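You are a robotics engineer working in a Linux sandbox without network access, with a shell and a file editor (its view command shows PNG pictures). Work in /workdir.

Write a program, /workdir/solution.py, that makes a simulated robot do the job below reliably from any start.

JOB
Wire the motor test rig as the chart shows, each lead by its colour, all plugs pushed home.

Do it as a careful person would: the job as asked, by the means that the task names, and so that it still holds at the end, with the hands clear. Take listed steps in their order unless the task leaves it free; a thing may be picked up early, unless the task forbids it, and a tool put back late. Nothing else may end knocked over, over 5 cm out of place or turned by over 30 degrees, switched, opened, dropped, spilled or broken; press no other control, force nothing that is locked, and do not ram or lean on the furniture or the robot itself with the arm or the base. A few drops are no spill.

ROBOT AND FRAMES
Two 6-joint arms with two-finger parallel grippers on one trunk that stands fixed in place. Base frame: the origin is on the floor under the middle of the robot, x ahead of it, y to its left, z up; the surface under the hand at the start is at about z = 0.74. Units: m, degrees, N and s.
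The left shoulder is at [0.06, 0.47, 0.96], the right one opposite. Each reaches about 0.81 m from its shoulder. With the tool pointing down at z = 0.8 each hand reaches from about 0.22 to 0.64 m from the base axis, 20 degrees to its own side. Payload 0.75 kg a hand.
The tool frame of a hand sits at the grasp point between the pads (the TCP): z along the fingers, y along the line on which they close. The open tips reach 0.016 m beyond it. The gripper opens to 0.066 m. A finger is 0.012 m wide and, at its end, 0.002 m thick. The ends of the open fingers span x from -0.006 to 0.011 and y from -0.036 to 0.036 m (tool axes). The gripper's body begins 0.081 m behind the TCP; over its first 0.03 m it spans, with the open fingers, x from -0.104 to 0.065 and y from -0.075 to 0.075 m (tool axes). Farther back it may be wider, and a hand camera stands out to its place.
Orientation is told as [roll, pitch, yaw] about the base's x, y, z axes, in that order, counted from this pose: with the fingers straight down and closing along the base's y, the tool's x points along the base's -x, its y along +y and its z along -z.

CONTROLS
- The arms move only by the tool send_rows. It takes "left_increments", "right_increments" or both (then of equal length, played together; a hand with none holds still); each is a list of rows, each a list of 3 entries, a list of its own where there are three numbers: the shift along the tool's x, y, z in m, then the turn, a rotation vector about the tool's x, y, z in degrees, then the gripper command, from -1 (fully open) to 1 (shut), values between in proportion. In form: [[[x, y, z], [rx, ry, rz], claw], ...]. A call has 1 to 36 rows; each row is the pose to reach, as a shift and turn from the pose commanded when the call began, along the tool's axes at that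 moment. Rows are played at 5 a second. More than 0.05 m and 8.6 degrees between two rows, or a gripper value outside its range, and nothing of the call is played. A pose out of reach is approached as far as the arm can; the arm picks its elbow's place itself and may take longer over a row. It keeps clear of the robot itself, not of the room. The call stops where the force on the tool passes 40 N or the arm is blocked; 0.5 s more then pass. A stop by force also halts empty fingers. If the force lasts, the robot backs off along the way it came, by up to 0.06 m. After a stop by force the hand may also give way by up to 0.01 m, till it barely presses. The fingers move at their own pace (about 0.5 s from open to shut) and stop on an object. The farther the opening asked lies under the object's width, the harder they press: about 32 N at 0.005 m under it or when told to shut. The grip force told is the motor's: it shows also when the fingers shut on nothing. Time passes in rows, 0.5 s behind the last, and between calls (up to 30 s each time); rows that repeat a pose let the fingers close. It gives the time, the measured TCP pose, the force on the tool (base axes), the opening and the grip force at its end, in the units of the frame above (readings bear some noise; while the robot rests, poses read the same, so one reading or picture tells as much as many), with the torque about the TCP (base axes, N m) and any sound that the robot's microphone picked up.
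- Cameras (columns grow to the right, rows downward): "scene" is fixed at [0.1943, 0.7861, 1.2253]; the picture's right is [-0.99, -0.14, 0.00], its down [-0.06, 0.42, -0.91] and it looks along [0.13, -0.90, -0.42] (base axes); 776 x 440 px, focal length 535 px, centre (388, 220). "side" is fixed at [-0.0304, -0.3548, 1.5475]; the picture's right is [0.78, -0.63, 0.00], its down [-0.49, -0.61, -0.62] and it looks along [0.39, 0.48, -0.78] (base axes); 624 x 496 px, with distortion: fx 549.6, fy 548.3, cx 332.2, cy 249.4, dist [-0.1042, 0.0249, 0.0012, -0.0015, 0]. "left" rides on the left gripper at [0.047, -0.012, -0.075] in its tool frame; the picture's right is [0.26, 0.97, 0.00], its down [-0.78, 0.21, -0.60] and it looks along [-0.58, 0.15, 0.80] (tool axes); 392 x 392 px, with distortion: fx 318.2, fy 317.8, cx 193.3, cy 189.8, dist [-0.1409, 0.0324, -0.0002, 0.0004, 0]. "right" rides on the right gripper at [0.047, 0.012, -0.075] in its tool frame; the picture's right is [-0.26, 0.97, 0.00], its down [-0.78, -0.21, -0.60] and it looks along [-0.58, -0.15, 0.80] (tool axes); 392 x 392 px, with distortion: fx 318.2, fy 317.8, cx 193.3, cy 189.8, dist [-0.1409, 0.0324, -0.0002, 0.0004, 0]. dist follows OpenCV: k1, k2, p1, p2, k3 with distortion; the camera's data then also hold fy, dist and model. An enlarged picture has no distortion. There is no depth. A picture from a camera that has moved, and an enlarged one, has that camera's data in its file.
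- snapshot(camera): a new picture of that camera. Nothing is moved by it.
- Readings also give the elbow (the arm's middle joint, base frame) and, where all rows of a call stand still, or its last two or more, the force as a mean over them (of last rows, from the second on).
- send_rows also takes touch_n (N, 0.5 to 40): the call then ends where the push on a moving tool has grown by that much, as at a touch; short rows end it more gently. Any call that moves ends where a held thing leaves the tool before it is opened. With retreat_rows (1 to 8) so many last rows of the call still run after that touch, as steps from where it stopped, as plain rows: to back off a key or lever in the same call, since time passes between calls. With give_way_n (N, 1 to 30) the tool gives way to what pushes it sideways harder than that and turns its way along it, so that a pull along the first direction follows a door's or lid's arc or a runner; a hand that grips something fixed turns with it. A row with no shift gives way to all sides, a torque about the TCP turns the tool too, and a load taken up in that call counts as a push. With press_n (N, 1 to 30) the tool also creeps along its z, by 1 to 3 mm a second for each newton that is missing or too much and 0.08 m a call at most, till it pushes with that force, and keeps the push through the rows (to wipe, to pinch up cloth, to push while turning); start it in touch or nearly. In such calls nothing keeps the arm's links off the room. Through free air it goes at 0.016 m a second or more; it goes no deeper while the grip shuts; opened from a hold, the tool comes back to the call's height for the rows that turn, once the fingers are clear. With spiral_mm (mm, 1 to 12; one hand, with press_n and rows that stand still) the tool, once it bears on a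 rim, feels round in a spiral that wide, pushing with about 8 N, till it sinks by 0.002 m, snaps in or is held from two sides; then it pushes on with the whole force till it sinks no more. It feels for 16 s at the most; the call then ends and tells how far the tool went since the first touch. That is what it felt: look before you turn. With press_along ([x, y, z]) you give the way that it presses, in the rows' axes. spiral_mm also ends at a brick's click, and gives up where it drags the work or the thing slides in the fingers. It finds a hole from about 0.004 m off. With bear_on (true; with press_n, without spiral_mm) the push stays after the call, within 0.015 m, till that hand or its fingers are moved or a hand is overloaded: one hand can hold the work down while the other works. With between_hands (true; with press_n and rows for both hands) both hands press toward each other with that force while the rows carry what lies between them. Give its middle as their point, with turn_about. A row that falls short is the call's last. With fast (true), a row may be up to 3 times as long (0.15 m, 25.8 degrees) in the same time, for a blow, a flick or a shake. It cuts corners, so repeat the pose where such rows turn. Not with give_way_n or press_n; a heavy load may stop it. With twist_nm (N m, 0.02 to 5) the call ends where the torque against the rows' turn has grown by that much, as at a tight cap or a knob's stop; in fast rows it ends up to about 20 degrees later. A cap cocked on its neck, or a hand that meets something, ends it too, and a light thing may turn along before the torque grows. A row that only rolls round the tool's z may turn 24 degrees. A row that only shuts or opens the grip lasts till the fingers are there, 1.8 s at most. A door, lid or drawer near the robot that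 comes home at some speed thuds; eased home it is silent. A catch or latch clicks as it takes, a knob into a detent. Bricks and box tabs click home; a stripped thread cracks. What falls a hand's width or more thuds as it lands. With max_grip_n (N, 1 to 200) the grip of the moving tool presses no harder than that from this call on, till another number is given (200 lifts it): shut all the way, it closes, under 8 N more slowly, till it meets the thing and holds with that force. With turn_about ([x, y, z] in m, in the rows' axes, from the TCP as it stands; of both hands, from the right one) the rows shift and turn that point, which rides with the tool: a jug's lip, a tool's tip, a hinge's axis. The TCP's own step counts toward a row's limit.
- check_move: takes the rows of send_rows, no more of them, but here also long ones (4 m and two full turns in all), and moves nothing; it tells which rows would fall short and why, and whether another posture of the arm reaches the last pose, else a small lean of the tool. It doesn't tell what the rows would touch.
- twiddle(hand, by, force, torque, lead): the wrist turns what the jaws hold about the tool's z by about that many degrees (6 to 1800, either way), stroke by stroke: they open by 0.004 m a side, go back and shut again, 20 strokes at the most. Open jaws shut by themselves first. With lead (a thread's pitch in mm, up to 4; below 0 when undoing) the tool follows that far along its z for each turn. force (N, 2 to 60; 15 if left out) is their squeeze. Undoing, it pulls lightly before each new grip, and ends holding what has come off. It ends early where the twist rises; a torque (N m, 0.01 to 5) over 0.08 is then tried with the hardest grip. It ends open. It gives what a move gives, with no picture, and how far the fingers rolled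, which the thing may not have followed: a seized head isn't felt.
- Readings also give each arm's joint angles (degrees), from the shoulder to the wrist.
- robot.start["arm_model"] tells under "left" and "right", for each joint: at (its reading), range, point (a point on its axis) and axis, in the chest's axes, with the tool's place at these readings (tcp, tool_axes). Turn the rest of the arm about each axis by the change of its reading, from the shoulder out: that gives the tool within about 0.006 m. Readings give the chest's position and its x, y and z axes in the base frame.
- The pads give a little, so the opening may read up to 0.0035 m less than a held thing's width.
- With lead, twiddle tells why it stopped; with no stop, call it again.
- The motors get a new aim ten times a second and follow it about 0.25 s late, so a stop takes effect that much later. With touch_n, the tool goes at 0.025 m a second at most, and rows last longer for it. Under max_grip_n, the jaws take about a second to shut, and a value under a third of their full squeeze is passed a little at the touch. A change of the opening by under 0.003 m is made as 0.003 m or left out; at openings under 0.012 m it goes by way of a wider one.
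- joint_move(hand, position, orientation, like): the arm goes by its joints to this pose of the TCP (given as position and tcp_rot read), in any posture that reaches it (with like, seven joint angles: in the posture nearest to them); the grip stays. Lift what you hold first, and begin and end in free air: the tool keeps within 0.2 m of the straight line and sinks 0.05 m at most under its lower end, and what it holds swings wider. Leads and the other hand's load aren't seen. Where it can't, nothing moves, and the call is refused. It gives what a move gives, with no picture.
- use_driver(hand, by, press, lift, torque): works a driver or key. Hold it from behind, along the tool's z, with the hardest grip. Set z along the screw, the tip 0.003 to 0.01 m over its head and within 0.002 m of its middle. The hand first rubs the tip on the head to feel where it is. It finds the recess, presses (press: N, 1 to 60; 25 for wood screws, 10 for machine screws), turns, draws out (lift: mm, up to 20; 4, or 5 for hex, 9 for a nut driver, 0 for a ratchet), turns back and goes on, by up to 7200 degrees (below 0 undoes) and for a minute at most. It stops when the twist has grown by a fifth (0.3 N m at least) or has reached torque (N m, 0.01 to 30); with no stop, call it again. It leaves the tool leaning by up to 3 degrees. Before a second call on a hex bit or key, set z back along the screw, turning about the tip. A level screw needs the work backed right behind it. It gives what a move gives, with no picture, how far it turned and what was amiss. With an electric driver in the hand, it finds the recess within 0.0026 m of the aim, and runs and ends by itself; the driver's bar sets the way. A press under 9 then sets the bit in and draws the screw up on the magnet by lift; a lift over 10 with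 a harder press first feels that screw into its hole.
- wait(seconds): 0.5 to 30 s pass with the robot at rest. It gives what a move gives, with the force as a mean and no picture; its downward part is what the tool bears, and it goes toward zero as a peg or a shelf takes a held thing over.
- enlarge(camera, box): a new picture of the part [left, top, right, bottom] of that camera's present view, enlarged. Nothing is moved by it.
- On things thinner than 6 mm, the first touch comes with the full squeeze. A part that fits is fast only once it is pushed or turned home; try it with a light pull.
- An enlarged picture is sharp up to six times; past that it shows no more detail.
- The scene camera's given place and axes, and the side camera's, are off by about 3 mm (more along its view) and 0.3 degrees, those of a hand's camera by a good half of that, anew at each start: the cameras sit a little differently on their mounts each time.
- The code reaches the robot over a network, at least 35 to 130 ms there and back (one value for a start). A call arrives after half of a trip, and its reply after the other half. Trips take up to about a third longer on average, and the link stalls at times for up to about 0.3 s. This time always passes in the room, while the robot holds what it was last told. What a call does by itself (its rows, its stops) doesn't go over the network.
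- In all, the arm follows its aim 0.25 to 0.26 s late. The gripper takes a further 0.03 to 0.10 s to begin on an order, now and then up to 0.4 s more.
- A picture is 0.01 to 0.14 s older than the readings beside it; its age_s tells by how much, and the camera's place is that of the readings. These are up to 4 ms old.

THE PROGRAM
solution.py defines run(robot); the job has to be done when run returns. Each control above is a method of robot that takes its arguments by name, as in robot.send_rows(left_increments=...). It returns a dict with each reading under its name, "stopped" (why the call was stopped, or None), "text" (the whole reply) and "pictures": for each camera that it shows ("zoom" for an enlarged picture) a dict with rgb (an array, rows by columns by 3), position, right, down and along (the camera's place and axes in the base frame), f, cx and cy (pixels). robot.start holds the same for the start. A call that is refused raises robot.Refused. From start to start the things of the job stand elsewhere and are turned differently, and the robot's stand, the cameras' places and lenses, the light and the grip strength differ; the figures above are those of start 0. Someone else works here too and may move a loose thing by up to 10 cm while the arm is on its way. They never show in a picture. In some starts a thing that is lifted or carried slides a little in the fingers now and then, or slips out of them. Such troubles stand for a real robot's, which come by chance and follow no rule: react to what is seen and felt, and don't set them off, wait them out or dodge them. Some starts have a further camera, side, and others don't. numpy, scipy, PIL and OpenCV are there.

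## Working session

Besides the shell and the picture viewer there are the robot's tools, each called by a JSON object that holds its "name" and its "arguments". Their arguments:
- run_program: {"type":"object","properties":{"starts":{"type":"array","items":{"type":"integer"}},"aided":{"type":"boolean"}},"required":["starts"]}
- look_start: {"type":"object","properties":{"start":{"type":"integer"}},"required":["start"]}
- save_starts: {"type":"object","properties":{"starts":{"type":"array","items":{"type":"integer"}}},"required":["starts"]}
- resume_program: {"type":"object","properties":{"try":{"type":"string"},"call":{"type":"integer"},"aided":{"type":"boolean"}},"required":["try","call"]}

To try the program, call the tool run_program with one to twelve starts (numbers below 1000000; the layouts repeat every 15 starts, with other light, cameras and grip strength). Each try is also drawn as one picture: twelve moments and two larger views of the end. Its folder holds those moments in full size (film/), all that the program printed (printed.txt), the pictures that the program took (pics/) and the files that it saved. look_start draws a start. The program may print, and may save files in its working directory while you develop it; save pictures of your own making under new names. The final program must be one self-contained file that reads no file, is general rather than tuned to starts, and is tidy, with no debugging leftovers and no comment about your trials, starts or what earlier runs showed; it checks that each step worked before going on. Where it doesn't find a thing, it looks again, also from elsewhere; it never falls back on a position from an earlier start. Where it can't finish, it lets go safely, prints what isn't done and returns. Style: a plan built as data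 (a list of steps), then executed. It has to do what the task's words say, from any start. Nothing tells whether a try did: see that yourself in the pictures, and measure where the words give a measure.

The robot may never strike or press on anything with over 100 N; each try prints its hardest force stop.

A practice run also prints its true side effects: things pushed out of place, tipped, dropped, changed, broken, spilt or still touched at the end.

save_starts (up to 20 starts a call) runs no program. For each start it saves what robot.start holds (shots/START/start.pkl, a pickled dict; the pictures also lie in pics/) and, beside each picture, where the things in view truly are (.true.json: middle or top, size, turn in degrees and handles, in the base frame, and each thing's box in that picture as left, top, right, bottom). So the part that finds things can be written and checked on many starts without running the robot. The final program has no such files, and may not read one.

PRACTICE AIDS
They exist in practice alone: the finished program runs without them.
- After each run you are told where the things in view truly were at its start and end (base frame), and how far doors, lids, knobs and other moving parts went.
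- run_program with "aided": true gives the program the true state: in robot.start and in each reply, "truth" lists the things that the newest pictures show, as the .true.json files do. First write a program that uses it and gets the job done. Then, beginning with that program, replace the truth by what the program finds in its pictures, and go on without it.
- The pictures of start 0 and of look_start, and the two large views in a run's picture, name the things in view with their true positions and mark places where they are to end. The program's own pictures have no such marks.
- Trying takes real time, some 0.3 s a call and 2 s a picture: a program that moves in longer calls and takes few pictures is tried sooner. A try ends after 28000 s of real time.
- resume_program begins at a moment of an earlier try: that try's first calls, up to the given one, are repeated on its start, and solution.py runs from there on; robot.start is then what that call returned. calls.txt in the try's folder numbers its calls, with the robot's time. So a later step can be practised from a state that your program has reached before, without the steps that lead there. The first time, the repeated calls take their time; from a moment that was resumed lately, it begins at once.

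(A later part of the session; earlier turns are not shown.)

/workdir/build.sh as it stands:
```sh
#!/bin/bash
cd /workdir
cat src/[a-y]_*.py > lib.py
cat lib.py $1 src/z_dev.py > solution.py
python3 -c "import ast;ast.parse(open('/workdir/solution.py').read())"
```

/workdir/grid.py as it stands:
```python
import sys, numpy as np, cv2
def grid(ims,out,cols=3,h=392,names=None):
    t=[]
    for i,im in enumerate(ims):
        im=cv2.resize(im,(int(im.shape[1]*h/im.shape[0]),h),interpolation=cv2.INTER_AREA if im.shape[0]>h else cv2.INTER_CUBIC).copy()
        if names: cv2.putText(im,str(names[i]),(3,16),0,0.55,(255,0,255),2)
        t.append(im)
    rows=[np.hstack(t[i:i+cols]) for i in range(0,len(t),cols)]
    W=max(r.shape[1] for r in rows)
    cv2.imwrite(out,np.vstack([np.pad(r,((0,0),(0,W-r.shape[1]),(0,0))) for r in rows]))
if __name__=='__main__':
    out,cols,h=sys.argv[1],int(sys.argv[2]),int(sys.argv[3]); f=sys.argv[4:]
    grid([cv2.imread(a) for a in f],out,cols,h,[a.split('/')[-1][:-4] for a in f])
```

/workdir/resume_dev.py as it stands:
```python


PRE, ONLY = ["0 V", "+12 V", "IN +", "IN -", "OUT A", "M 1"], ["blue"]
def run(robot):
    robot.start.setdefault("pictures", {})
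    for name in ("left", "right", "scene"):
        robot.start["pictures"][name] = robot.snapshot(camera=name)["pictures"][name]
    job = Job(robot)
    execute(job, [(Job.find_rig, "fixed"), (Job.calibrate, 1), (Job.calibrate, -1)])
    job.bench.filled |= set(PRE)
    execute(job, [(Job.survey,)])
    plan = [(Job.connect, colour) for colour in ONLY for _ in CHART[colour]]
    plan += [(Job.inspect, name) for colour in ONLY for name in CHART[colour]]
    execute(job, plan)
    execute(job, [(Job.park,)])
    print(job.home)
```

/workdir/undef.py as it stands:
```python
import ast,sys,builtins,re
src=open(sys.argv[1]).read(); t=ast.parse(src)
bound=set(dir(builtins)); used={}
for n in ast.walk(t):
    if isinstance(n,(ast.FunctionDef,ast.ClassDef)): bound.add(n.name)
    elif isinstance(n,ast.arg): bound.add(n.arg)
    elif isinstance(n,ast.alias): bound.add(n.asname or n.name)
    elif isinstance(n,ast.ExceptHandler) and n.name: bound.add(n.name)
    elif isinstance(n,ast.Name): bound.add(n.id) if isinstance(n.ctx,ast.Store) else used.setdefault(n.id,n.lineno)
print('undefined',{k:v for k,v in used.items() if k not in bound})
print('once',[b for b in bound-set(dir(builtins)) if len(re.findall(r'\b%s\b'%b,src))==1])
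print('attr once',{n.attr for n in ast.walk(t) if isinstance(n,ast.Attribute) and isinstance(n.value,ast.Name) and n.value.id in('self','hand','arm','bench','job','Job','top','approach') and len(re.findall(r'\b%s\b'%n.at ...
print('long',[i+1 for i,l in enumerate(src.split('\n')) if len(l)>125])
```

```bash
cd /workdir && grep -v -E "   fit|   cand" runs/039_start202/dev.txt | cut -c1-190 | head -50
```

```text
[  8  1721s] row [ 0.5164 -0.0097  0.0246] 0.5586592178770949 [True, True]
[  9  1729s]    go left [-140.  205.  130.] miss [-0.7  0.7  0.2] mm [-0.5 -0.1  0.2] deg [ 51.  14. 115. -31.  40.  74.] [-1.5  2.3  2. ]
[ 11  1732s]    go left [-89.3 184.9  70. ] miss [ 0.6  1.2 -0.2] mm [ 0.3 -0.2 -0.2] deg [ 48.  27. 110. -45.  30.  89.] [-1.9  1.2  0.7]
[ 13  1735s]    go left [-150.   90.  120.] miss [0.7 0.3 8.3] mm [-0.9  0.2  0.1] deg [ 61.  26. 100. -36.  40.  79.] [-1.2  1.5 -0.8]
[ 14  1736s]    go left [-150.   90.  120.] miss [-1.8 -0.9  0.3] mm [-0.1 -0.  -0.3] deg [ 60.  25. 100. -35.  40.  78.] [ 1.6 -1.4 -1.7]
[ 16  1738s]    go left [-110.   40.   70.] miss [-0.2 -0.1 -3.5] mm [0.  0.2 0. ] deg [ 61.  42.  80. -38.  47.  88.] [-1.8  3.1  1.3]
[ 19  1745s]    go right [-139.5 -204.7  130. ] miss [-2.1 -1.5 -0.4] mm [ 0.5  0.3 -0.3] deg [ 48.  12. 118. -32.  37.  70.] [-1.  -1.4  0.2]
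[ 21  1747s]    go right [ -90.1 -184.6   70. ] miss [-1.1 -0.9  0.1] mm [-0.1 -0.2 -0.2] deg [ 47.  25. 113. -50.  28.  87.] [-2.3 -1.2  0.9]
[ 23  1749s]    go right [-150.  -90.  120.] miss [2.5 0.9 8.7] mm [ 1.  -0.1  0.3] deg [ 62.  24. 105. -42.  38.  81.] [-0.9 -0.8 -1.7]
[ 24  1750s]    go right [-150.  -90.  120.] miss [-0.3 -0.3  1.7] mm [ 0.3 -0.  -0.2] deg [ 61.  23. 105. -41.  38.  79.] [-0.9  0.1 -2.3]
[ 26  1752s]    go right [-110.  -40.   70.] miss [-2.7 -0.4 -2.3] mm [-0.   0.1 -0.1] deg [ 62.  40.  86. -45.  44.  90.] [-1.4 -3.8  1.5]
[ 28  1754s]    go right [-47.8 -66.  103.2] miss [2.1 0.3 0.4] mm [-0.1 -0.2  0.1] deg [ 52.  39.  77. -28.  50.  67.] [-2.7 -3.5  0.2]
[ 30  1754s]   seated OUT B 0.98 [-0.6  0.1 -0. ] mm [ 0.8 -0.4 -0.2] deg blue 
[ 31  1758s]    go right [ -48.1 -227.3  103.2] miss [-0.2 -5.3  6.6] mm [-0.4 -0.4  0.1] deg [ 38.  23. 108. -31.  31.  60.] [ 1.9  2.2 -1.1]
[ 32  1759s]    go right [ -48.1 -227.3  103.2] miss [ 0.5 -1.5  0.4] mm [ 0.2  0.2 -0.4] deg [ 38.  22. 109. -31.  31.  60.] [ 2.6  2.6 -2.3]
[ 34  1759s]   seated M 2 0.10 [-0.2  0.1  0. ] mm [ 4.9  0.2 -0. ] deg black 
[ 35  1767s]    go right [ -35.3 -227.2  106.4] miss [ 2.6  2.5 -4.9] mm [-0.5  0.1  0.1] deg [ 34.  24. 100. -14.  43.  42.] [-2.7 -1.1 -0.8]
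[ 37  1767s]   seated M 2 0.13 [-3.4  0.  -0. ] mm [-2.9  0.1  0.1] deg black 
[ 38  1776s]    go right [ -60.  -227.1   97.7] miss [-5.7  0.3  0.3] mm [0.4 0.  0.2] deg [ 41.  21. 117. -60.  25.  91.] [2.1 1.6 0. ]
[ 40  1776s]   seated M 2 0.11 [-5.5 -0.1  0. ] mm [ 0.6 -0.1  0.1] deg black 
[ 42  1789s]    go left [-47.  183.7 103.2] miss [ 2.3 -8.6  5. ] mm [-0.9 -1.  -0.4] deg [ 41.  28.  99. -25.  38.  62.] [-1.7  3.  -0.1]
[ 43  1790s]    go left [-47.  183.7 103.2] miss [-1.  -1.9  1.2] mm [ 0.  -0.2 -0.2] deg [ 42.  28.  98. -25.  38.  63.] [-1.5  1.9  0.7]
[ 45  1790s]   seated +12 V 0.92 [-0.5  0.3  0. ] mm [-1.3 -1.  -0. ] deg red 
[ 46  1794s]    go left [-47.8  66.  103.2] miss [-0.7  1.3  0.6] mm [-0.3  0.2  0.3] deg [ 52.  43.  70. -23.  53.  65.] [-2.4  3.7  0.5]
[ 48  1794s]   seated IN + 0.97 [-0.5  0.2  0. ] mm [-2.1 -0.5 -0.6] deg red 
```

View /workdir/runs/039_start202/film.png

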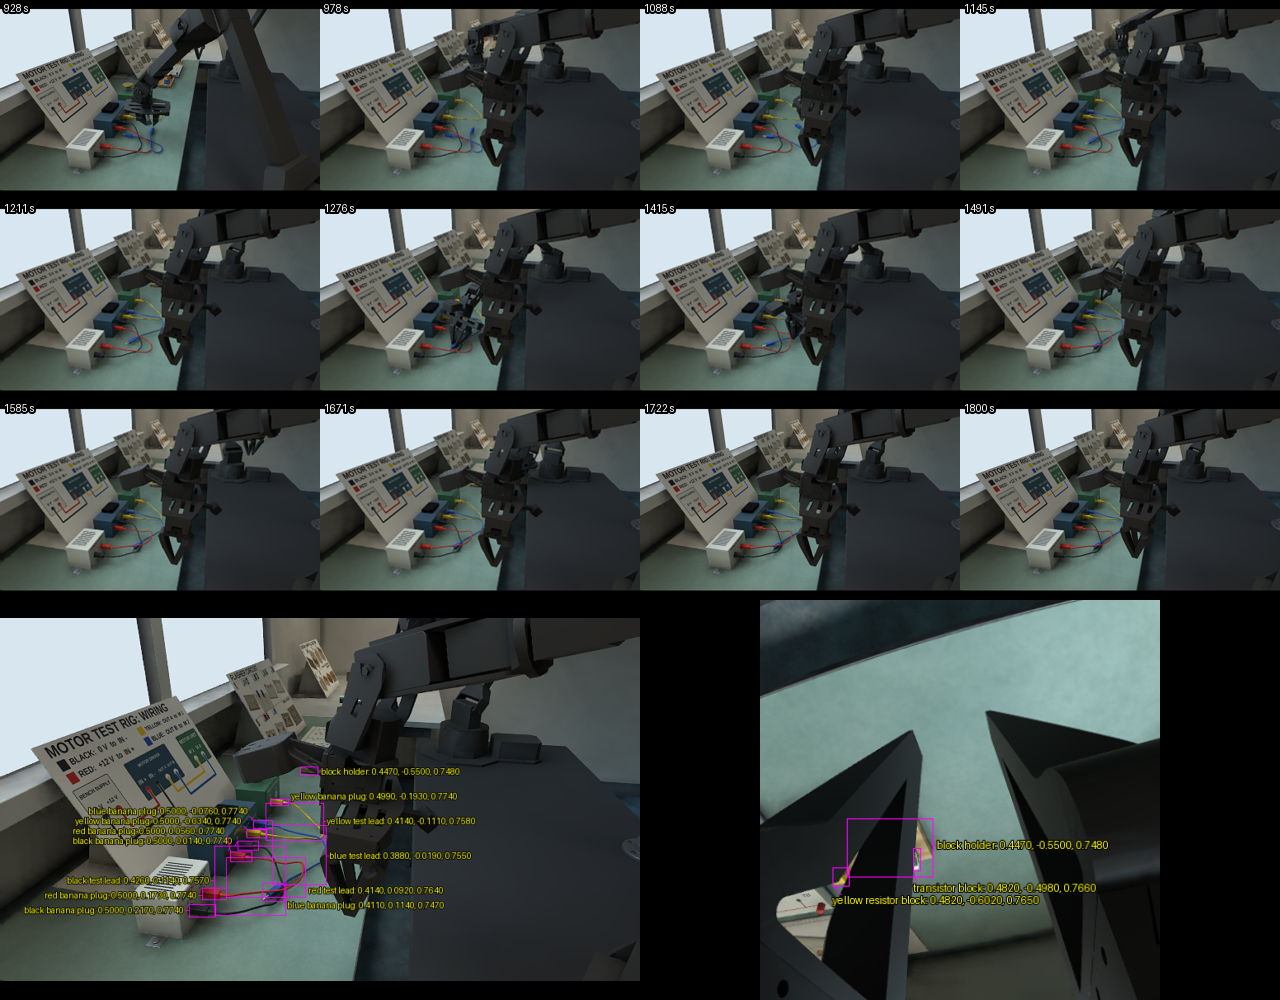

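```bash
cd /workdir && ./build.sh resume_dev.py && python3 undef.py solution.py | head -1
```

```text
undefined {}
```

{"name": "resume_program", "arguments": {"try": "035_start202", "call": 285}}

```text
start 202: the program ran to its end; ended at 814 s after 167 calls; force stops 0; side effects: none; picture: runs/040_start202/film.png
truly, at the start (base frame, m): black test lead middle [0.327, 0.051, 0.743]; black banana plug middle [0.411, 0.103, 0.746], turned -74.0 degrees; black banana plug middle [0.425, 0.052, 0.746], turned -73.0 degrees; red test lead middle [0.319, 0.209, 0.743]; red banana plug middle [0.417, 0.223, 0.746], turned -98.0 degrees; red banana plug middle [0.41, 0.171, 0.746], turned -98.0 degrees; yellow test lead middle [0.317, -0.251, 0.743]; yellow banana plug middle [0.402, -0.2, 0.746], turned -75.0 degrees; yellow banana plug middle [0.416, -0.25, 0.746], turned -75.0 degrees; blue test lead middle [0.343, 0.013, 0.744]; blue banana plug middle [0.439, -0.016, 0.746], turned -123.0 degrees; blue banana plug middle [0.409, -0.059, 0.746], turned -120.0 degrees; wiring chart middle [0.705, -0.032, 0.873], turned -92.0 degrees; blue resistor block middle [0.412, -0.498, 0.765], turned -90.0 degrees; transistor block middle [0.482, -0.498, 0.766], turned -90.0 degrees; capacitor block middle [0.412, -0.55, 0.766], turned -90.0 degrees
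truly, at the end (base frame, m): black test lead middle [0.426, 0.113, 0.758]; black banana plug middle [0.5, 0.217, 0.774], turned -90.0 degrees; black banana plug middle [0.5, 0.014, 0.774], turned -90.0 degrees; red test lead middle [0.41, 0.114, 0.758]; red banana plug middle [0.5, 0.173, 0.774], turned -90.0 degrees; red banana plug middle [0.5, 0.056, 0.774], turned -90.0 degrees; yellow test lead middle [0.415, -0.112, 0.758]; yellow banana plug middle [0.5, -0.034, 0.774], turned -90.0 degrees; yellow banana plug middle [0.5, -0.193, 0.774], turned -90.0 degrees; blue test lead middle [0.422, -0.157, 0.771]; blue banana plug middle [0.5, -0.076, 0.774], turned -133.0 degrees; blue banana plug middle [0.5, -0.237, 0.774], turned 90.0 degrees; block holder middle [0.447, -0.55, 0.748], turned -90.0 degrees
{'OUT B', 'M 2'}
```

```bash
cd /workdir && grep -v -E "   go|   fit|   cand" runs/040_start202/dev.txt | cut -c1-150 | head -70
```

```text
[  8   498s] row [ 0.5193 -0.0223 -0.0091] 0.751412429378531 [True, True]
[ 39   549s] over {}
[ 39   549s] === connect blue ['OUT B', 'M 2']
[ 55   603s] choose  [-61.2  71.3] 14 ('-55.7 r[24.0, 0.0, 20.0] right tilt 40 along 2', [-16.0, -8.0], [-12.0, 12.0])
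[ 55   603s] choose  [-138.7  -28.9] -89 ('-9.2 r[0.0, 0.0, 0.0] right tilt 10 along -3', [0.0, 0.0], [-12.0, 0.0])
[ 55   603s] -->  M 2
[ 60   616s]   best 0.48 reverse 0.36 propped 0.96 [ 1.4 -0.6  0.9] mm [-34.5  -1.2   0.4] deg
[ 60   616s]   best 0.96 reverse 0.36 propped 0.97 [ 1.6 -0.7  0.4] mm [53.1 -0.8  1.3] deg
[ 60   616s]   lying 0.96 [-0.6 -1.4  0.9] mm [-1.  -0.   0.7] deg z 6.9  EDGE
[ 66   624s]   best 0.43 reverse 0.43 propped 0.94 [0.5 0.1 0.5] mm [-36.6   0.5   0.1] deg
[ 66   624s]   best 0.94 reverse 0.43 propped 0.95 [0.8 0.1 0.1] mm [51.7  0.1 -0.1] deg
[ 66   624s]   lying 0.94 [ 0.1 -0.5  0.5] mm [ 0.5  0.  -0.1] deg z 7.4  EDGE
[ 69   630s]   width 0.0156
[ 72   634s]   held 0.98 [ 0.4 -0.2  0.5] mm [46.1 -0.6  0.2] deg 
[ 75   649s]   held 0.95 [ 0.  -0.   0.1] mm [46.2 -0.5 -0. ] deg 
[ 75   649s]   tip [-29.7   0.5   1.9] mm [ 0.6  0.3 -0.5] deg True True
[ 78   651s]   held 0.97 [-0.1 -0.   0.1] mm [45.9  0.  -0.1] deg 
[ 78   651s]   tip [-12.6  -1.2   0.4] mm [-0.1  0.   0.1] deg True True
[ 81   653s]   held 0.95 [ 0.1 -0.  -0.1] mm [45.7 -0.1  0.1] deg 
[ 81   653s]   tip [-4.   0.6 -0.1] mm [-0.  -0.1  0.3] deg True True
[ 83   656s]   press 3 [4.3 0.1 0.4] mm [ 0.2  0.  -0.1] deg [-3.7 -0.8 -0.7] 0.0156 False
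[ 84   658s]   press 6 [5.8 0.2 0.3] mm [-0.1 -0.1  0.2] deg [-8.4 -1.8  0.4] 0.0156 False
[ 85   660s]   press 10 [10.8 -0.   1.1] mm [ 0.1 -0.5  0.2] deg [-8.6  0.5 -1.9] 0.0156 False
[ 86   662s]   press 14 [12.5  0.2  0.8] mm [-0.1 -0.4  0.2] deg [-15.6  -2.    2.2] 0.0156 False
[ 87   663s] TEXT ['heard: snap']
[ 87   663s]   press 18 [16.8 -0.   0.7] mm [ 0.2 -0.5  0.3] deg [-15.1   0.3  -2.4] 0.0156 True
[ 91   670s] === connect blue ['OUT B']
[104   696s] choose  [-75.9  60.1] 79 ('-60.4 r[14.0, 0.0, 20.0] right tilt 20 along 2', [-8.0, -8.0], [-60.0, -24.0])
[104   696s] choose drag [-75.9  60.1] 79 ('-6.4 r[0.0, 0.0, 5.9] right tilt 10 along -119', [0.0, 0.0], [-12.0, -72.0])
[106   709s]   cord [12. 27.] votes 2.00 6
[112   718s]   width 0.0008
[127   750s] choose  [-116.7    4.2] 82 ('7.5 r[0.0, 0.0, 0.0] right tilt 30 along -3', [0.0, 0.0], [0.0, 0.0])
[127   750s] -->  OUT B
[130   757s]   lying 0.93 [-0.1  0.3 -0.9] mm [ 0.   0.  -0.1] deg z 5.1  
[136   764s]   lying 0.96 [-0.6  1.4  0.2] mm [0. 0. 0.] deg z 5.3  
[138   767s]   width 0.0109
[141   771s]   held 0.93 [ 0.1 -0.2  0.9] mm [-0.  -1.6  0.7] deg 
[144   780s]   held 0.98 [-0.2 -0.  -0.1] mm [-0.  -0.1  0.1] deg 
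[144   780s]   tip [-26.5  -0.1   3.7] mm [ 0.6 -0.1  0.2] deg True True
[147   782s]   held 0.94 [ 0. -0. -0.] mm [-0.  0. -0.] deg 
[147   782s]   tip [-14.   -0.3  -1.8] mm [-0.   0.4  0. ] deg True True
[150   784s]   held 0.97 [ 0.1 -0.  -0.1] mm [ 0.  -0.1 -0.1] deg 
[150   784s]   tip [-3.4 -0.   0.1] mm [-0.3  0.1 -0.5] deg True True
[152   787s]   press 3 [ 2.   2.3 -1. ] mm [0.2 0.1 0.1] deg [-5.4 -0.4  2.7] 0.0109 False
[153   789s]   press 6 [ 5.   0.6 -0.5] mm [0.3 0.2 0.3] deg [-6.4 -1.3 -0.9] 0.0109 False
[154   791s]   press 10 [10.5  0.2  0.1] mm [0.6 0.1 0.6] deg [-8.6  1.6 -2.9] 0.0109 False
[155   793s]   press 14 [12.9  0.3  0. ] mm [0.2 0.  0.5] deg [-15.4  -2.8  -0.2] 0.0109 False
[156   795s] TEXT ['heard: snap']
[156   795s]   press 18 [17.7  0.  -0. ] mm [0.2 0.  0.5] deg [-17.3  -0.9  -1.3] 0.0109 True
[163   805s]   seated OUT B 0.97 [-0.6  0.2 -0. ] mm [ 0.9  0.6 -0.5] deg blue 
[166   809s]   seated M 2 0.85 [-0.5  0.1  0. ] mm [34.5 -0.1  0.3] deg blue 
```

```bash
cd /workdir && ./build.sh /dev/null && cp solution.py v/solution_041_dev.py && grep -v '# dev$' lib.py > solution.py && python3 undef.py solution.py; awk 'length>120' solution.py; cp solution.py v/solution_041.py; diff v/solution_034.py solution.py
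```

```text
undefined {}
once []
attr once set()
long []
342a343
> HELD_BY_EDGES = np.array([0.003, 0.0005, 0.002, 8 * DEG, 5 * DEG, 2 * DEG])
344a346,348
> # A twisted cord may roll its plug, and a taut one pulls it askew in its socket.
> FACE_UP, EDGE_UP = np.eye(4), twist(0, 0, 0, 45 * DEG, 0, 0)
> ASKEW = [level(PLUG_NOSE, 0, 0, yaw) @ level(-PLUG_NOSE, 0, 0) for yaw in (-3.5 * DEG, 3.5 * DEG)]
346,348c350,353
< def fit_plug(view, guess, spread, screens, tries=1, shapes=PLUG_SHAPES):
<     """A plug's pose in the camera's frame, near a guess with this spread, and the share of its outline found."""
<     result = best_fit(view, shapes, lambda six: [guess @ twist(*six)] * len(shapes), np.zeros(6),
---
> 
> def fit_plug(view, guess, spread, screens, tries=1, turn=FACE_UP, shapes=PLUG_SHAPES):
>     """A plug's pose in the camera's frame, less the given turn, near a guess, and the share of its outline found."""
>     result = best_fit(view, shapes, lambda six: [guess @ twist(*six) @ turn] * len(shapes), np.zeros(6),
883a889
> ACROSS_FACES, ACROSS_EDGES = 0.0128, 0.018      # the most that the fingers read on a plug with no cord beside it
978c984,987
<         """Look closely at a plug that lies flat on the table or else propped on a cord; returns its pose."""
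---
>         """Look closely at a plug that lies flat on the table, or else propped on a cord or rolled onto an edge.
> 
>         Returns its pose, less any roll, and the most that the fingers may read on it.
>         """
981,985c990,1000
<         pose, share = fit_plug(view, inv(camera) @ plug, LYING, solids, tries=4)
<         found = levelled(camera @ pose)
<         if share < 0.8:
<             _, other = fit_plug(view, inv(camera) @ found @ level(0, 0, 0, np.pi), LYING, solids, tries=3)
<             if other > max(share + 0.1, 0.7):
---
>         pose, flat = fit_plug(view, inv(camera) @ plug, LYING, solids, tries=4)
>         found, share, most = levelled(camera @ pose), flat, ACROSS_FACES
>         if flat < 0.8:
>             _, reverse = fit_plug(view, inv(camera) @ found @ level(0, 0, 0, np.pi), LYING, solids, tries=3)
>             for roll, needed in ((FACE_UP, 0), (EDGE_UP, 0.8)):
>                 pose, other = fit_plug(view, inv(camera) @ plug, PROPPED, solids, 10, roll)
>                 if other > max(share + 0.12, needed):
>                     found, share = raised(unrolled(camera @ pose), PLUG_HALF), other
>                     rolled = np.abs((camera @ pose @ roll)[2, 1:3]).min() > np.sin(25 * DEG)
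>                     most = ACROSS_EDGES if rolled and share > 0.8 else ACROSS_FACES
>             if reverse > max(flat + 0.1, 0.7, share - 0.05):
987,989d1001
<             pose, other = fit_plug(view, inv(camera) @ plug, PROPPED, solids, tries=10)
<             if other > share + 0.12:
<                 found, share = raised(unrolled(camera @ pose), PLUG_HALF), other
992c1004
<         return found
---
>         return found, most
1002c1014
<     def close_at(self, tools, least, most=0.0128):
---
>     def close_at(self, tools, least, most):
1003a1016,1017
>         if most > ACROSS_FACES:
>             self.arm.set_opening(OPENING)
1014,1015c1028,1029
<     def close_on(self, plug, grip, **limits):
<         self.close_at([plug @ grip], 0.009, **limits)
---
>     def close_on(self, plug, grip, most):
>         self.close_at([plug @ grip], 0.009, most)
1026c1040
<         site = way.site
---
>         site, most = way.site, ACROSS_FACES
1034c1048
<                 site = self.locate(site, colour)
---
>                 site, most = self.locate(site, colour)
1036c1050
<         self.close_at([level(0, 0, rise) @ site @ way.grip for rise in (0, 0.011, 0.022)], EMPTY)
---
>         self.close_at([level(0, 0, rise) @ site @ way.grip for rise in (0, 0.011, 0.022)], EMPTY, most)
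1043c1057
<         plug = self.locate(way.site, colour)
---
>         plug, _ = self.locate(way.site, colour)
1045,1046c1059,1060
<         plug = self.locate(plug, colour)
<         self.close_on(plug, way.grip)
---
>         plug, most = self.locate(plug, colour)
>         self.close_on(plug, way.grip, most)
1054c1068,1070
<         """Measure how the plug sits in the fingers; tells whether that worked."""
---
>         """Measure how the plug sits in the fingers, less any roll; tells whether that worked."""
>         roll, spread = (EDGE_UP, HELD_BY_EDGES) if self.arm.width > ACROSS_FACES else (FACE_UP, HELD)
>         guess = inv(self.arm.mount) @ self.held
1056c1072
<             pose, share = fit_plug(view, inv(self.arm.mount) @ self.held, HELD * scale, self.arm.fingers(), tries)
---
>             pose, share = fit_plug(view, guess, spread * scale, self.arm.fingers(), tries, roll)
1060c1076,1077
<             self.held = self.arm.mount @ pose
---
>             held = self.arm.mount @ pose
>             self.held = held @ twist(0, 0, 0, np.arctan2(held[1, 2], held[1, 1]), 0, 0)
1098c1115
<         """Push the held plug straight along the socket's axis."""
---
>         """Push the held plug straight along the socket's axis; tells whether the push ran to its end."""
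1104,1105c1121
<         ran = arm.follow([goal], 0.003, np.r_[push, np.cross(lever, push)])
<         return ran
---
>         return arm.follow([goal], 0.003, np.r_[push, np.cross(lever, push)])
1145,1149c1161,1168
<         screens = self.arm.fingers() + self.bench.seated_solids(camera, but=name)
<         for out in np.arange(0.0005, PIN_LENGTH, 0.0025):
<             other, found = fit_plug(view, seat @ level(-out, 0, 0), SEATED, screens, 2, [PLUG_BODY, PLUG_SLEEVE])
<             if found > share + 0.04:
<                 pose, share = other, found
---
>         shapes, screens = [PLUG_BODY, PLUG_SLEEVE], self.arm.fingers() + self.bench.seated_solids(camera, but=name)
>         for turn in (FACE_UP, EDGE_UP, *ASKEW):
>             for out in np.arange(0.0005, PIN_LENGTH, 0.0025):
>                 other, found = fit_plug(view, seat @ level(-out, 0, 0), SEATED, screens, 2, turn, shapes)
>                 if found > share + 0.04:
>                     pose, share = other, found
>             if share > 0.7:
>                 break
1158c1177
<         self.close_on(levelled(plug), grip, most=0.018)     # it may have rolled onto its corners
---
>         self.close_on(levelled(plug), grip, ACROSS_EDGES)
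```

{"name": "run_program", "arguments": {"starts": [205,206,207,208,209,210,211,217]}}

```text
start 205: the program ran to its end; ended at 609 s after 389 calls; force stops 0; side effects: none; picture: runs/041_start205/film.png
truly, at the start (base frame, m): black test lead middle [0.363, -0.048, 0.743]; black banana plug middle [0.422, 0.03, 0.746], turned -52.0 degrees; black banana plug middle [0.454, -0.011, 0.746], turned -52.0 degrees; red test lead middle [0.311, 0.178, 0.743]; red banana plug middle [0.41, 0.175, 0.746], turned -108.0 degrees; red banana plug middle [0.394, 0.125, 0.746], turned -108.0 degrees; yellow test lead middle [0.387, -0.222, 0.744]; yellow banana plug middle [0.485, -0.241, 0.746], turned -114.0 degrees; yellow banana plug middle [0.464, -0.281, 0.746], turned -114.0 degrees; blue test lead middle [0.381, -0.193, 0.745]; blue banana plug middle [0.435, -0.119, 0.746], turned -61.0 degrees; blue banana plug middle [0.486, -0.164, 0.746], turned -62.0 degrees; wiring chart middle [0.705, -0.073, 0.873], turned -93.0 degrees; blue resistor block middle [0.412, -0.498, 0.765], turned -90.0 degrees
truly, at the end (base frame, m): black test lead middle [0.424, 0.116, 0.765]; black banana plug middle [0.5, 0.217, 0.774], turned -90.0 degrees; black banana plug middle [0.5, 0.014, 0.774], turned -90.0 degrees; red test lead middle [0.41, 0.114, 0.758]; red banana plug middle [0.5, 0.173, 0.774], turned -90.0 degrees; red banana plug middle [0.5, 0.056, 0.774], turned -90.0 degrees; yellow test lead middle [0.414, -0.113, 0.761]; yellow banana plug middle [0.5, -0.034, 0.774], turned -90.0 degrees; yellow banana plug middle [0.5, -0.193, 0.774], turned -90.0 degrees; blue test lead middle [0.415, -0.157, 0.762]; blue banana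 plug middle [0.5, -0.076, 0.774], turned -90.0 degrees; blue banana plug middle [0.5, -0.237, 0.774], turned 65.0 degrees; blue resistor block middle [0.412, -0.498, 0.765], turned -90.0 degrees; capacitor block middle [0.412, -0.55, 0.766], turned -90.0 degrees; transistor block middle [0.482, -0.498, 0.766], turned -90.0 degrees; block holder middle [0.447, -0.55, 0.748], turned -90.0 degrees

start 206: the program ran to its end; ended at 746 s after 439 calls; force stops 0; side effects: none; picture: runs/041_start206/film.png
truly, at the start (base frame, m): black test lead middle [0.27, 0.046, 0.744]; black banana plug middle [0.373, 0.061, 0.746], turned -92.0 degrees; black banana plug middle [0.355, 0.006, 0.746], turned -96.0 degrees; red test lead middle [0.306, 0.198, 0.743]; red banana plug middle [0.403, 0.218, 0.746], turned -94.0 degrees; red banana plug middle [0.4, 0.166, 0.746], turned -94.0 degrees; yellow test lead middle [0.327, -0.269, 0.743]; yellow banana plug middle [0.419, -0.231, 0.746], turned -83.0 degrees; yellow banana plug middle [0.425, -0.283, 0.746], turned -83.0 degrees; blue test lead middle [0.301, -0.019, 0.743]; blue banana plug middle [0.397, -0.038, 0.746], turned -117.0 degrees; blue banana plug middle [0.375, -0.086, 0.746], turned -118.0 degrees; wiring chart middle [0.66, -0.03, 0.873], turned -91.0 degrees; blue resistor block middle [0.362, -0.548, 0.765], turned -90.0 degrees; transistor block middle [0.432, -0.548, 0.766], turned -90.0 degrees
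truly, at the end (base frame, m): black test lead middle [0.374, 0.062, 0.762]; black banana plug middle [0.45, 0.167, 0.774], turned -90.0 degrees; black banana plug middle [0.45, -0.036, 0.774], turned -89.0 degrees; red test lead middle [0.36, 0.072, 0.758]; red banana plug middle [0.45, 0.123, 0.774], turned -90.0 degrees; red banana plug middle [0.45, 0.006, 0.774], turned -90.0 degrees; yellow test lead middle [0.365, -0.163, 0.758]; yellow banana plug middle [0.45, -0.084, 0.774], turned -90.0 degrees; yellow banana plug middle [0.45, -0.243, 0.774], turned -90.0 degrees; blue test lead middle [0.366, -0.209, 0.76]; blue banana plug middle [0.45, -0.126, 0.774], turned -90.0 degrees; blue banana plug middle [0.45, -0.287, 0.774], turned -90.0 degrees; blue resistor block middle [0.362, -0.548, 0.765], turned -90.0 degrees; capacitor block middle [0.362, -0.6, 0.766], turned -90.0 degrees; transistor block middle [0.432, -0.548, 0.766], turned -90.0 degrees; block holder middle [0.397, -0.6, 0.748], turned -90.0 degrees

start 207: the program ran to its end; ended at 667 s after 412 calls; force stops 0; side effects: none; picture: runs/041_start207/film.png
truly, at the start (base frame, m): black test lead middle [0.297, 0.144, 0.743]; black banana plug middle [0.377, 0.2, 0.746], turned -72.0 degrees; black banana plug middle [0.395, 0.151, 0.746], turned -70.0 degrees; red test lead middle [0.248, 0.226, 0.743]; red banana plug middle [0.319, 0.294, 0.746], turned -61.0 degrees; red banana plug middle [0.344, 0.248, 0.746], turned -61.0 degrees; yellow test lead middle [0.284, -0.079, 0.743]; yellow banana plug middle [0.378, -0.05, 0.746], turned -88.0 degrees; yellow banana plug middle [0.38, -0.102, 0.746], turned -88.0 degrees; blue test lead middle [0.282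, 0.125, 0.745]; blue banana plug middle [0.379, 0.086, 0.746], turned -126.0 degrees; blue banana plug middle [0.339, 0.05, 0.746], turned -121.0 degrees; blue resistor block middle [0.362, -0.398, 0.765], turned -90.0 degrees; transistor block middle [0.432, -0.398, 0.766], turned -90.0 degrees; wiring chart middle [0.663, 0.119, 0.873], turned -90.0 degrees; capacitor block middle [0.362, -0.45, 0.766], turned -90.0 degrees
truly, at the end (base frame, m): black test lead middle [0.374, 0.215, 0.763]; black banana plug middle [0.45, 0.317, 0.774], turned -89.0 degrees; black banana plug middle [0.45, 0.114, 0.774], turned -90.0 degrees; red test lead middle [0.359, 0.215, 0.759]; red banana plug middle [0.45, 0.273, 0.774], turned -90.0 degrees; red banana plug middle [0.45, 0.156, 0.774], turned -90.0 degrees; yellow test lead middle [0.367, -0.026, 0.759]; yellow banana plug middle [0.45, 0.066, 0.774], turned -90.0 degrees; yellow banana plug middle [0.45, -0.093, 0.774], turned -90.0 degrees; blue test lead middle [0.367, -0.05, 0.76]; blue banana plug middle [0.45, 0.024, 0.774], turned -90.0 degrees; blue banana plug middle [0.45, -0.137, 0.774], turned -90.0 degrees; blue resistor block middle [0.362, -0.398, 0.765], turned -90.0 degrees; capacitor block middle [0.362, -0.45, 0.766], turned -90.0 degrees; lamp block middle [0.362, -0.502, 0.768], turned -90.0 degrees; transistor block middle [0.432, -0.398, 0.766], turned -90.0 degrees

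start 208: the program ran to its end; ended at 771 s after 446 calls; force stops 0; side effects: none; picture: runs/041_start208/film.png
truly, at the start (base frame, m): black test lead middle [0.265, 0.052, 0.744]; black banana plug middle [0.358, 0.017, 0.746], turned -125.0 degrees; black banana plug middle [0.326, -0.025, 0.746], turned -125.0 degrees; red test lead middle [0.266, 0.117, 0.744]; red banana plug middle [0.345, 0.181, 0.746], turned -63.0 degrees; red banana plug middle [0.361, 0.133, 0.746], turned -64.0 degrees; yellow test lead middle [0.318, -0.362, 0.743]; yellow banana plug middle [0.384, -0.288, 0.746], turned -57.0 degrees; yellow banana plug middle [0.412, -0.331, 0.746], turned -57.0 degrees; blue test lead middle [0.333, 0.031, 0.743]; blue banana plug middle [0.428, 0.002, 0.746], turned -123.0 degrees; blue banana plug middle [0.4, -0.042, 0.746], turned -123.0 degrees; wiring chart middle [0.646, -0.089, 0.873], turned -89.0 degrees; blue resistor block middle [0.362, -0.548, 0.765], turned -90.0 degrees; transistor block middle [0.432, -0.548, 0.766], turned -90.0 degrees
truly, at the end (base frame, m): black test lead middle [0.375, 0.066, 0.761]; black banana plug middle [0.45, 0.167, 0.774], turned -90.0 degrees; black banana plug middle [0.45, -0.036, 0.774], turned -90.0 degrees; red test lead middle [0.36, 0.063, 0.758]; red banana plug middle [0.45, 0.123, 0.774], turned -90.0 degrees; red banana plug middle [0.45, 0.006, 0.774], turned -90.0 degrees; yellow test lead middle [0.365, -0.163, 0.758]; yellow banana plug middle [0.45, -0.084, 0.774], turned -90.0 degrees; yellow banana plug middle [0.45, -0.243, 0.774], turned -90.0 degrees; blue test lead middle [0.365, -0.208, 0.76]; blue banana plug middle [0.45, -0.126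, 0.774], turned -90.0 degrees; blue banana plug middle [0.45, -0.287, 0.774], turned -90.0 degrees; blue resistor block middle [0.362, -0.548, 0.765], turned -90.0 degrees; capacitor block middle [0.362, -0.6, 0.766], turned -90.0 degrees; transistor block middle [0.432, -0.548, 0.766], turned -90.0 degrees; block holder middle [0.397, -0.6, 0.748], turned -90.0 degrees

start 209: the program ran to its end; ended at 738 s after 461 calls; force stops 0; side effects: none; picture: runs/041_start209/film.png
truly, at the start (base frame, m): black test lead middle [0.312, 0.008, 0.743]; black banana plug middle [0.41, 0.0, 0.746], turned -110.0 degrees; black banana plug middle [0.393, -0.049, 0.746], turned -110.0 degrees; red test lead middle [0.31, 0.118, 0.743]; red banana plug middle [0.409, 0.117, 0.746], turned -106.0 degrees; red banana plug middle [0.394, 0.067, 0.746], turned -106.0 degrees; yellow test lead middle [0.344, -0.313, 0.743]; yellow banana plug middle [0.44, -0.289, 0.746], turned -91.0 degrees; yellow banana plug middle [0.439, -0.341, 0.746], turned -91.0 degrees; blue test lead middle [0.311, -0.149, 0.743]; blue banana plug middle [0.401, -0.109, 0.746], turned -82.0 degrees; blue banana plug middle [0.409, -0.161, 0.746], turned -82.0 degrees; wiring chart middle [0.709, -0.121, 0.873], turned -92.0 degrees
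truly, at the end (base frame, m): black test lead middle [0.424, 0.067, 0.765]; black banana plug middle [0.5, 0.167, 0.774], turned -90.0 degrees; black banana plug middle [0.5, -0.036, 0.774], turned -90.0 degrees; red test lead middle [0.41, 0.065, 0.758]; red banana plug middle [0.5, 0.123, 0.774], turned -90.0 degrees; red banana plug middle [0.5, 0.006, 0.774], turned -90.0 degrees; yellow test lead middle [0.414, -0.162, 0.76]; yellow banana plug middle [0.5, -0.084, 0.774], turned -90.0 degrees; yellow banana plug middle [0.5, -0.243, 0.774], turned -90.0 degrees; blue test lead middle [0.415, -0.206, 0.758]; blue banana plug middle [0.5, -0.126, 0.774], turned -90.0 degrees; blue banana plug middle [0.5, -0.287, 0.774], turned -90.0 degrees; blue resistor block middle [0.412, -0.548, 0.765], turned -90.0 degrees; capacitor block middle [0.412, -0.6, 0.766], turned -90.0 degrees; transistor block middle [0.482, -0.548, 0.766], turned -90.0 degrees; block holder middle [0.447, -0.6, 0.748], turned -90.0 degrees

start 210: the program ran to its end; ended at 610 s after 395 calls; force stops 0; side effects: none; picture: runs/041_start210/film.png
truly, at the start (base frame, m): black test lead middle [0.238, 0.041, 0.743]; black banana plug middle [0.322, 0.092, 0.746], turned -74.0 degrees; black banana plug middle [0.337, 0.042, 0.746], turned -74.0 degrees; red test lead middle [0.239, 0.265, 0.743]; red banana plug middle [0.337, 0.282, 0.746], turned -95.0 degrees; red banana plug middle [0.332, 0.23, 0.746], turned -95.0 degrees; yellow test lead middle [0.268, -0.193, 0.743]; yellow banana plug middle [0.351, -0.138, 0.746], turned -72.0 degrees; yellow banana plug middle [0.367, -0.187, 0.746], turned -72.0 degrees; blue test lead middle [0.29,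 -0.096, 0.743]; blue banana plug middle [0.36, -0.026, 0.746], turned -61.0 degrees; blue banana plug middle [0.386, -0.072, 0.746], turned -61.0 degrees; wiring chart middle [0.668, 0.005, 0.873], turned -90.0 degrees; blue resistor block middle [0.362, -0.448, 0.765], turned -90.0 degrees; transistor block middle [0.432, -0.448, 0.766], turned -90.0 degrees
truly, at the end (base frame, m): black test lead middle [0.375, 0.167, 0.76]; black banana plug middle [0.45, 0.267, 0.774], turned -90.0 degrees; black banana plug middle [0.45, 0.064, 0.774], turned -90.0 degrees; red test lead middle [0.36, 0.163, 0.759]; red banana plug middle [0.45, 0.223, 0.774], turned -90.0 degrees; red banana plug middle [0.45, 0.106, 0.774], turned -90.0 degrees; yellow test lead middle [0.367, -0.072, 0.76]; yellow banana plug middle [0.45, 0.016, 0.774], turned -90.0 degrees; yellow banana plug middle [0.45, -0.143, 0.774], turned -90.0 degrees; blue test lead middle [0.366, -0.097, 0.758]; blue banana plug middle [0.45, -0.026, 0.774], turned -90.0 degrees; blue banana plug middle [0.45, -0.187, 0.774], turned -90.0 degrees; blue resistor block middle [0.362, -0.448, 0.765], turned -90.0 degrees; capacitor block middle [0.362, -0.5, 0.766], turned -90.0 degrees; transistor block middle [0.432, -0.448, 0.766], turned -90.0 degrees; lamp block middle [0.362, -0.552, 0.768], turned -90.0 degrees

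start 211: the program ran to its end; ended at 794 s after 512 calls; force stops 0; side effects: none; picture: runs/041_start211/film.png
truly, at the start (base frame, m): black test lead middle [0.334, 0.249, 0.743]; black banana plug middle [0.432, 0.256, 0.746], turned -101.0 degrees; black banana plug middle [0.422, 0.205, 0.746], turned -101.0 degrees; red test lead middle [0.318, 0.399, 0.743]; red banana plug middle [0.416, 0.386, 0.746], turned -113.0 degrees; red banana plug middle [0.395, 0.338, 0.746], turned -113.0 degrees; yellow test lead middle [0.242, -0.057, 0.743]; yellow banana plug middle [0.317, 0.007, 0.746], turned -65.0 degrees; yellow banana plug middle [0.339, -0.04, 0.746], turned -65.0 degrees; blue test lead middle [0.252, 0.11, 0.743]; blue banana plug middle [0.344, 0.147, 0.746], turned -84.0 degrees; blue banana plug middle [0.349, 0.095, 0.746], turned -84.0 degrees; wiring chart middle [0.645, 0.065, 0.873], turned -89.0 degrees; blue resistor block middle [0.362, -0.348, 0.765], turned -90.0 degrees; transistor block middle [0.432, -0.348, 0.766], turned -90.0 degrees
truly, at the end (base frame, m): black test lead middle [0.374, 0.265, 0.765]; black banana plug middle [0.45, 0.367, 0.774], turned -90.0 degrees; black banana plug middle [0.45, 0.164, 0.774], turned -90.0 degrees; red test lead middle [0.359, 0.264, 0.758]; red banana plug middle [0.45, 0.323, 0.774], turned -90.0 degrees; red banana plug middle [0.45, 0.206, 0.774], turned -90.0 degrees; yellow test lead middle [0.367, 0.028, 0.758]; yellow banana plug middle [0.45, 0.116, 0.774], turned -90.0 degrees; yellow banana plug middle [0.45, -0.043, 0.774], turned -90.0 degrees; blue test lead middle [0.368, 0.005, 0.759]; blue banana plug middle [0.45, 0.074, 0.774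], turned -90.0 degrees; blue banana plug middle [0.45, -0.087, 0.774], turned -90.0 degrees; capacitor block middle [0.362, -0.4, 0.766], turned -90.0 degrees; blue resistor block middle [0.362, -0.348, 0.765], turned -90.0 degrees; lamp block middle [0.362, -0.452, 0.768], turned -90.0 degrees; block holder middle [0.397, -0.4, 0.748], turned -90.0 degrees

start 217: the program ran to its end; ended at 738 s after 434 calls; force stops 0; side effects: none; picture: runs/041_start217/film.png
truly, at the start (base frame, m): black test lead middle [0.327, 0.051, 0.743]; black banana plug middle [0.411, 0.103, 0.746], turned -74.0 degrees; black banana plug middle [0.425, 0.052, 0.746], turned -73.0 degrees; red test lead middle [0.319, 0.209, 0.743]; red banana plug middle [0.417, 0.223, 0.746], turned -98.0 degrees; red banana plug middle [0.41, 0.171, 0.746], turned -98.0 degrees; yellow test lead middle [0.317, -0.251, 0.743]; yellow banana plug middle [0.402, -0.2, 0.746], turned -75.0 degrees; yellow banana plug middle [0.416, -0.25, 0.746], turned -75.0 degrees; blue test lead middle [0.343, 0.013, 0.744]; blue banana plug middle [0.439, -0.016, 0.746], turned -123.0 degrees; blue banana plug middle [0.409, -0.059, 0.746], turned -120.0 degrees; blue resistor block middle [0.412, -0.498, 0.765], turned -90.0 degrees
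truly, at the end (base frame, m): black test lead middle [0.427, 0.111, 0.758]; black banana plug middle [0.5, 0.217, 0.774], turned -89.0 degrees; black banana plug middle [0.5, 0.014, 0.774], turned -90.0 degrees; red test lead middle [0.41, 0.114, 0.758]; red banana plug middle [0.5, 0.173, 0.774], turned -90.0 degrees; red banana plug middle [0.5, 0.056, 0.774], turned -90.0 degrees; yellow test lead middle [0.413, -0.113, 0.763]; yellow banana plug middle [0.5, -0.034, 0.774], turned -89.0 degrees; yellow banana plug middle [0.5, -0.193, 0.774], turned -90.0 degrees; blue test lead middle [0.46, -0.116, 0.773]; blue banana plug middle [0.5, -0.076, 0.774], turned -90.0 degrees; blue banana plug middle [0.5, -0.236, 0.774], turned -92.0 degrees; blue resistor block middle [0.412, -0.498, 0.765], turned -90.0 degrees; capacitor block middle [0.412, -0.55, 0.766], turned -90.0 degrees; transistor block middle [0.482, -0.498, 0.766], turned -90.0 degrees; lamp block middle [0.412, -0.602, 0.768], turned -90.0 degrees
Step connect blue: the blue plug lies the other way round.
```

View /workdir/runs/041_start217/film.png

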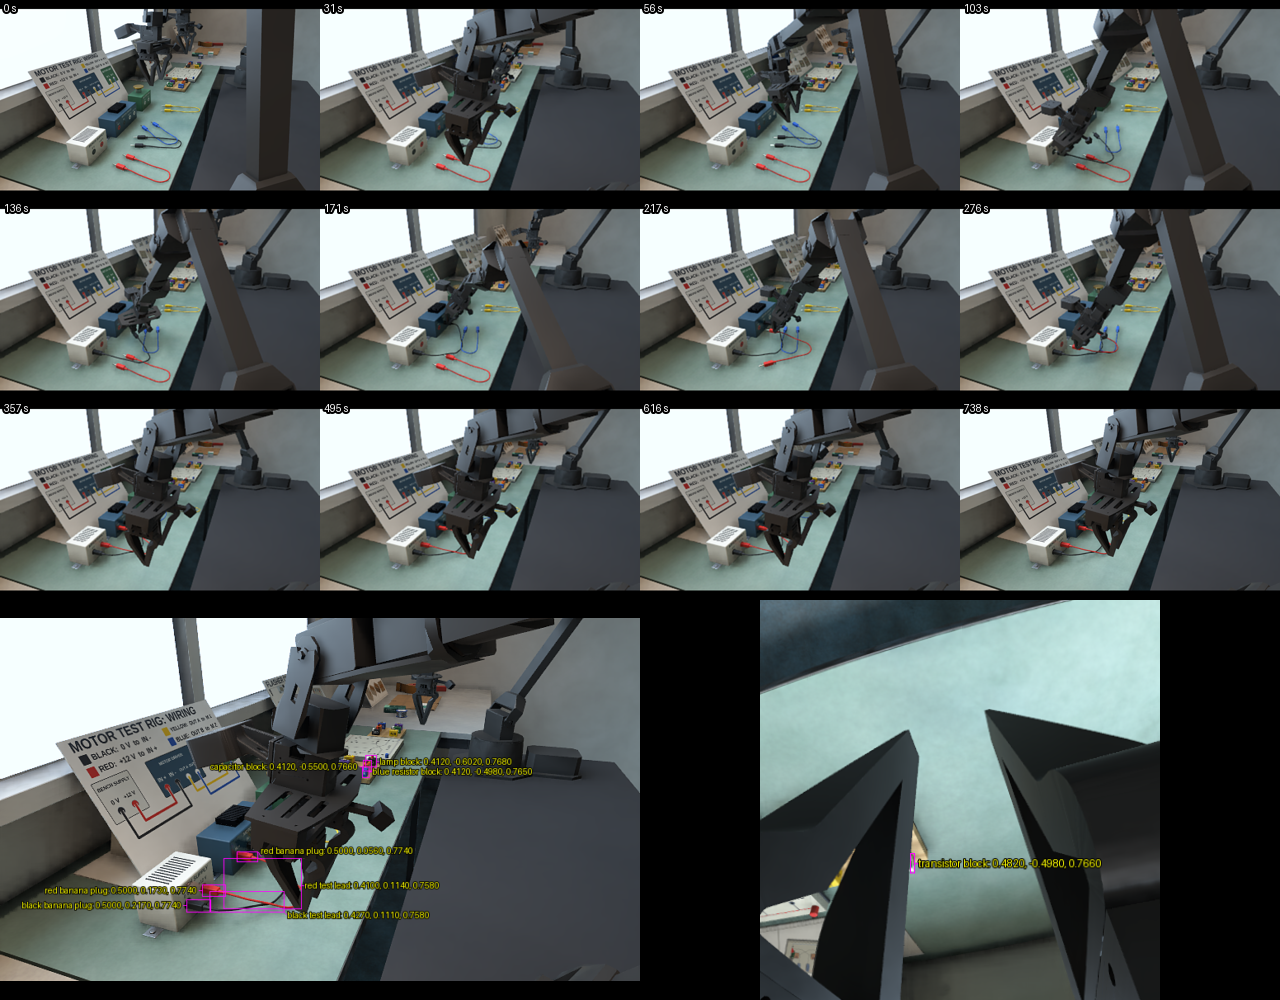

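```bash
cd /workdir && ls runs/041_start217/pics/*.png | sed 's/.*\///' | sort -n | tail -60 | tr '\n' ' '; p=runs/041_start217/pics; python3 grid.py v/a.png 4 360 $(ls $p/*_right.png $p/*_left.png | sort -t/ -k4 -n | tail -12)
```

```text
319_left.png 320_zoom.png 326_right.png 329_left.png 332_right.png 334_right.png 335_zoom.png 341_right.png 342_zoom.png 347_zoom.png 349_right.png 350_zoom.png 352_right.png 353_zoom.png 355_right.png 356_zoom.png 369_right.png 371_right.png 373_right.png 376_right.png 378_right.png 380_right.png 381_zoom.png 386_right.png 387_zoom.png 392_zoom.png 395_right.png 396_zoom.png 398_right.png 399_zoom.png 401_right.png 402_zoom.png 414_right.png 416_right.png 417_zoom.png 423_right.png 424_zoom.png 429_zoom.png 431_right.png 432_zoom.png 434_right.png 435_zoom.png 437_right.png 438_zoom.png 452_right.png 453_zoom.png 455_right.png 456_zoom.png 458_right.png 459_zoom.png 461_right.png 462_zoom.png 464_right.png 465_zoom.png 471_left.png 472_zoom.png 475_left.png 476_zoom.png 478_left.png 479_zoom.png 
```

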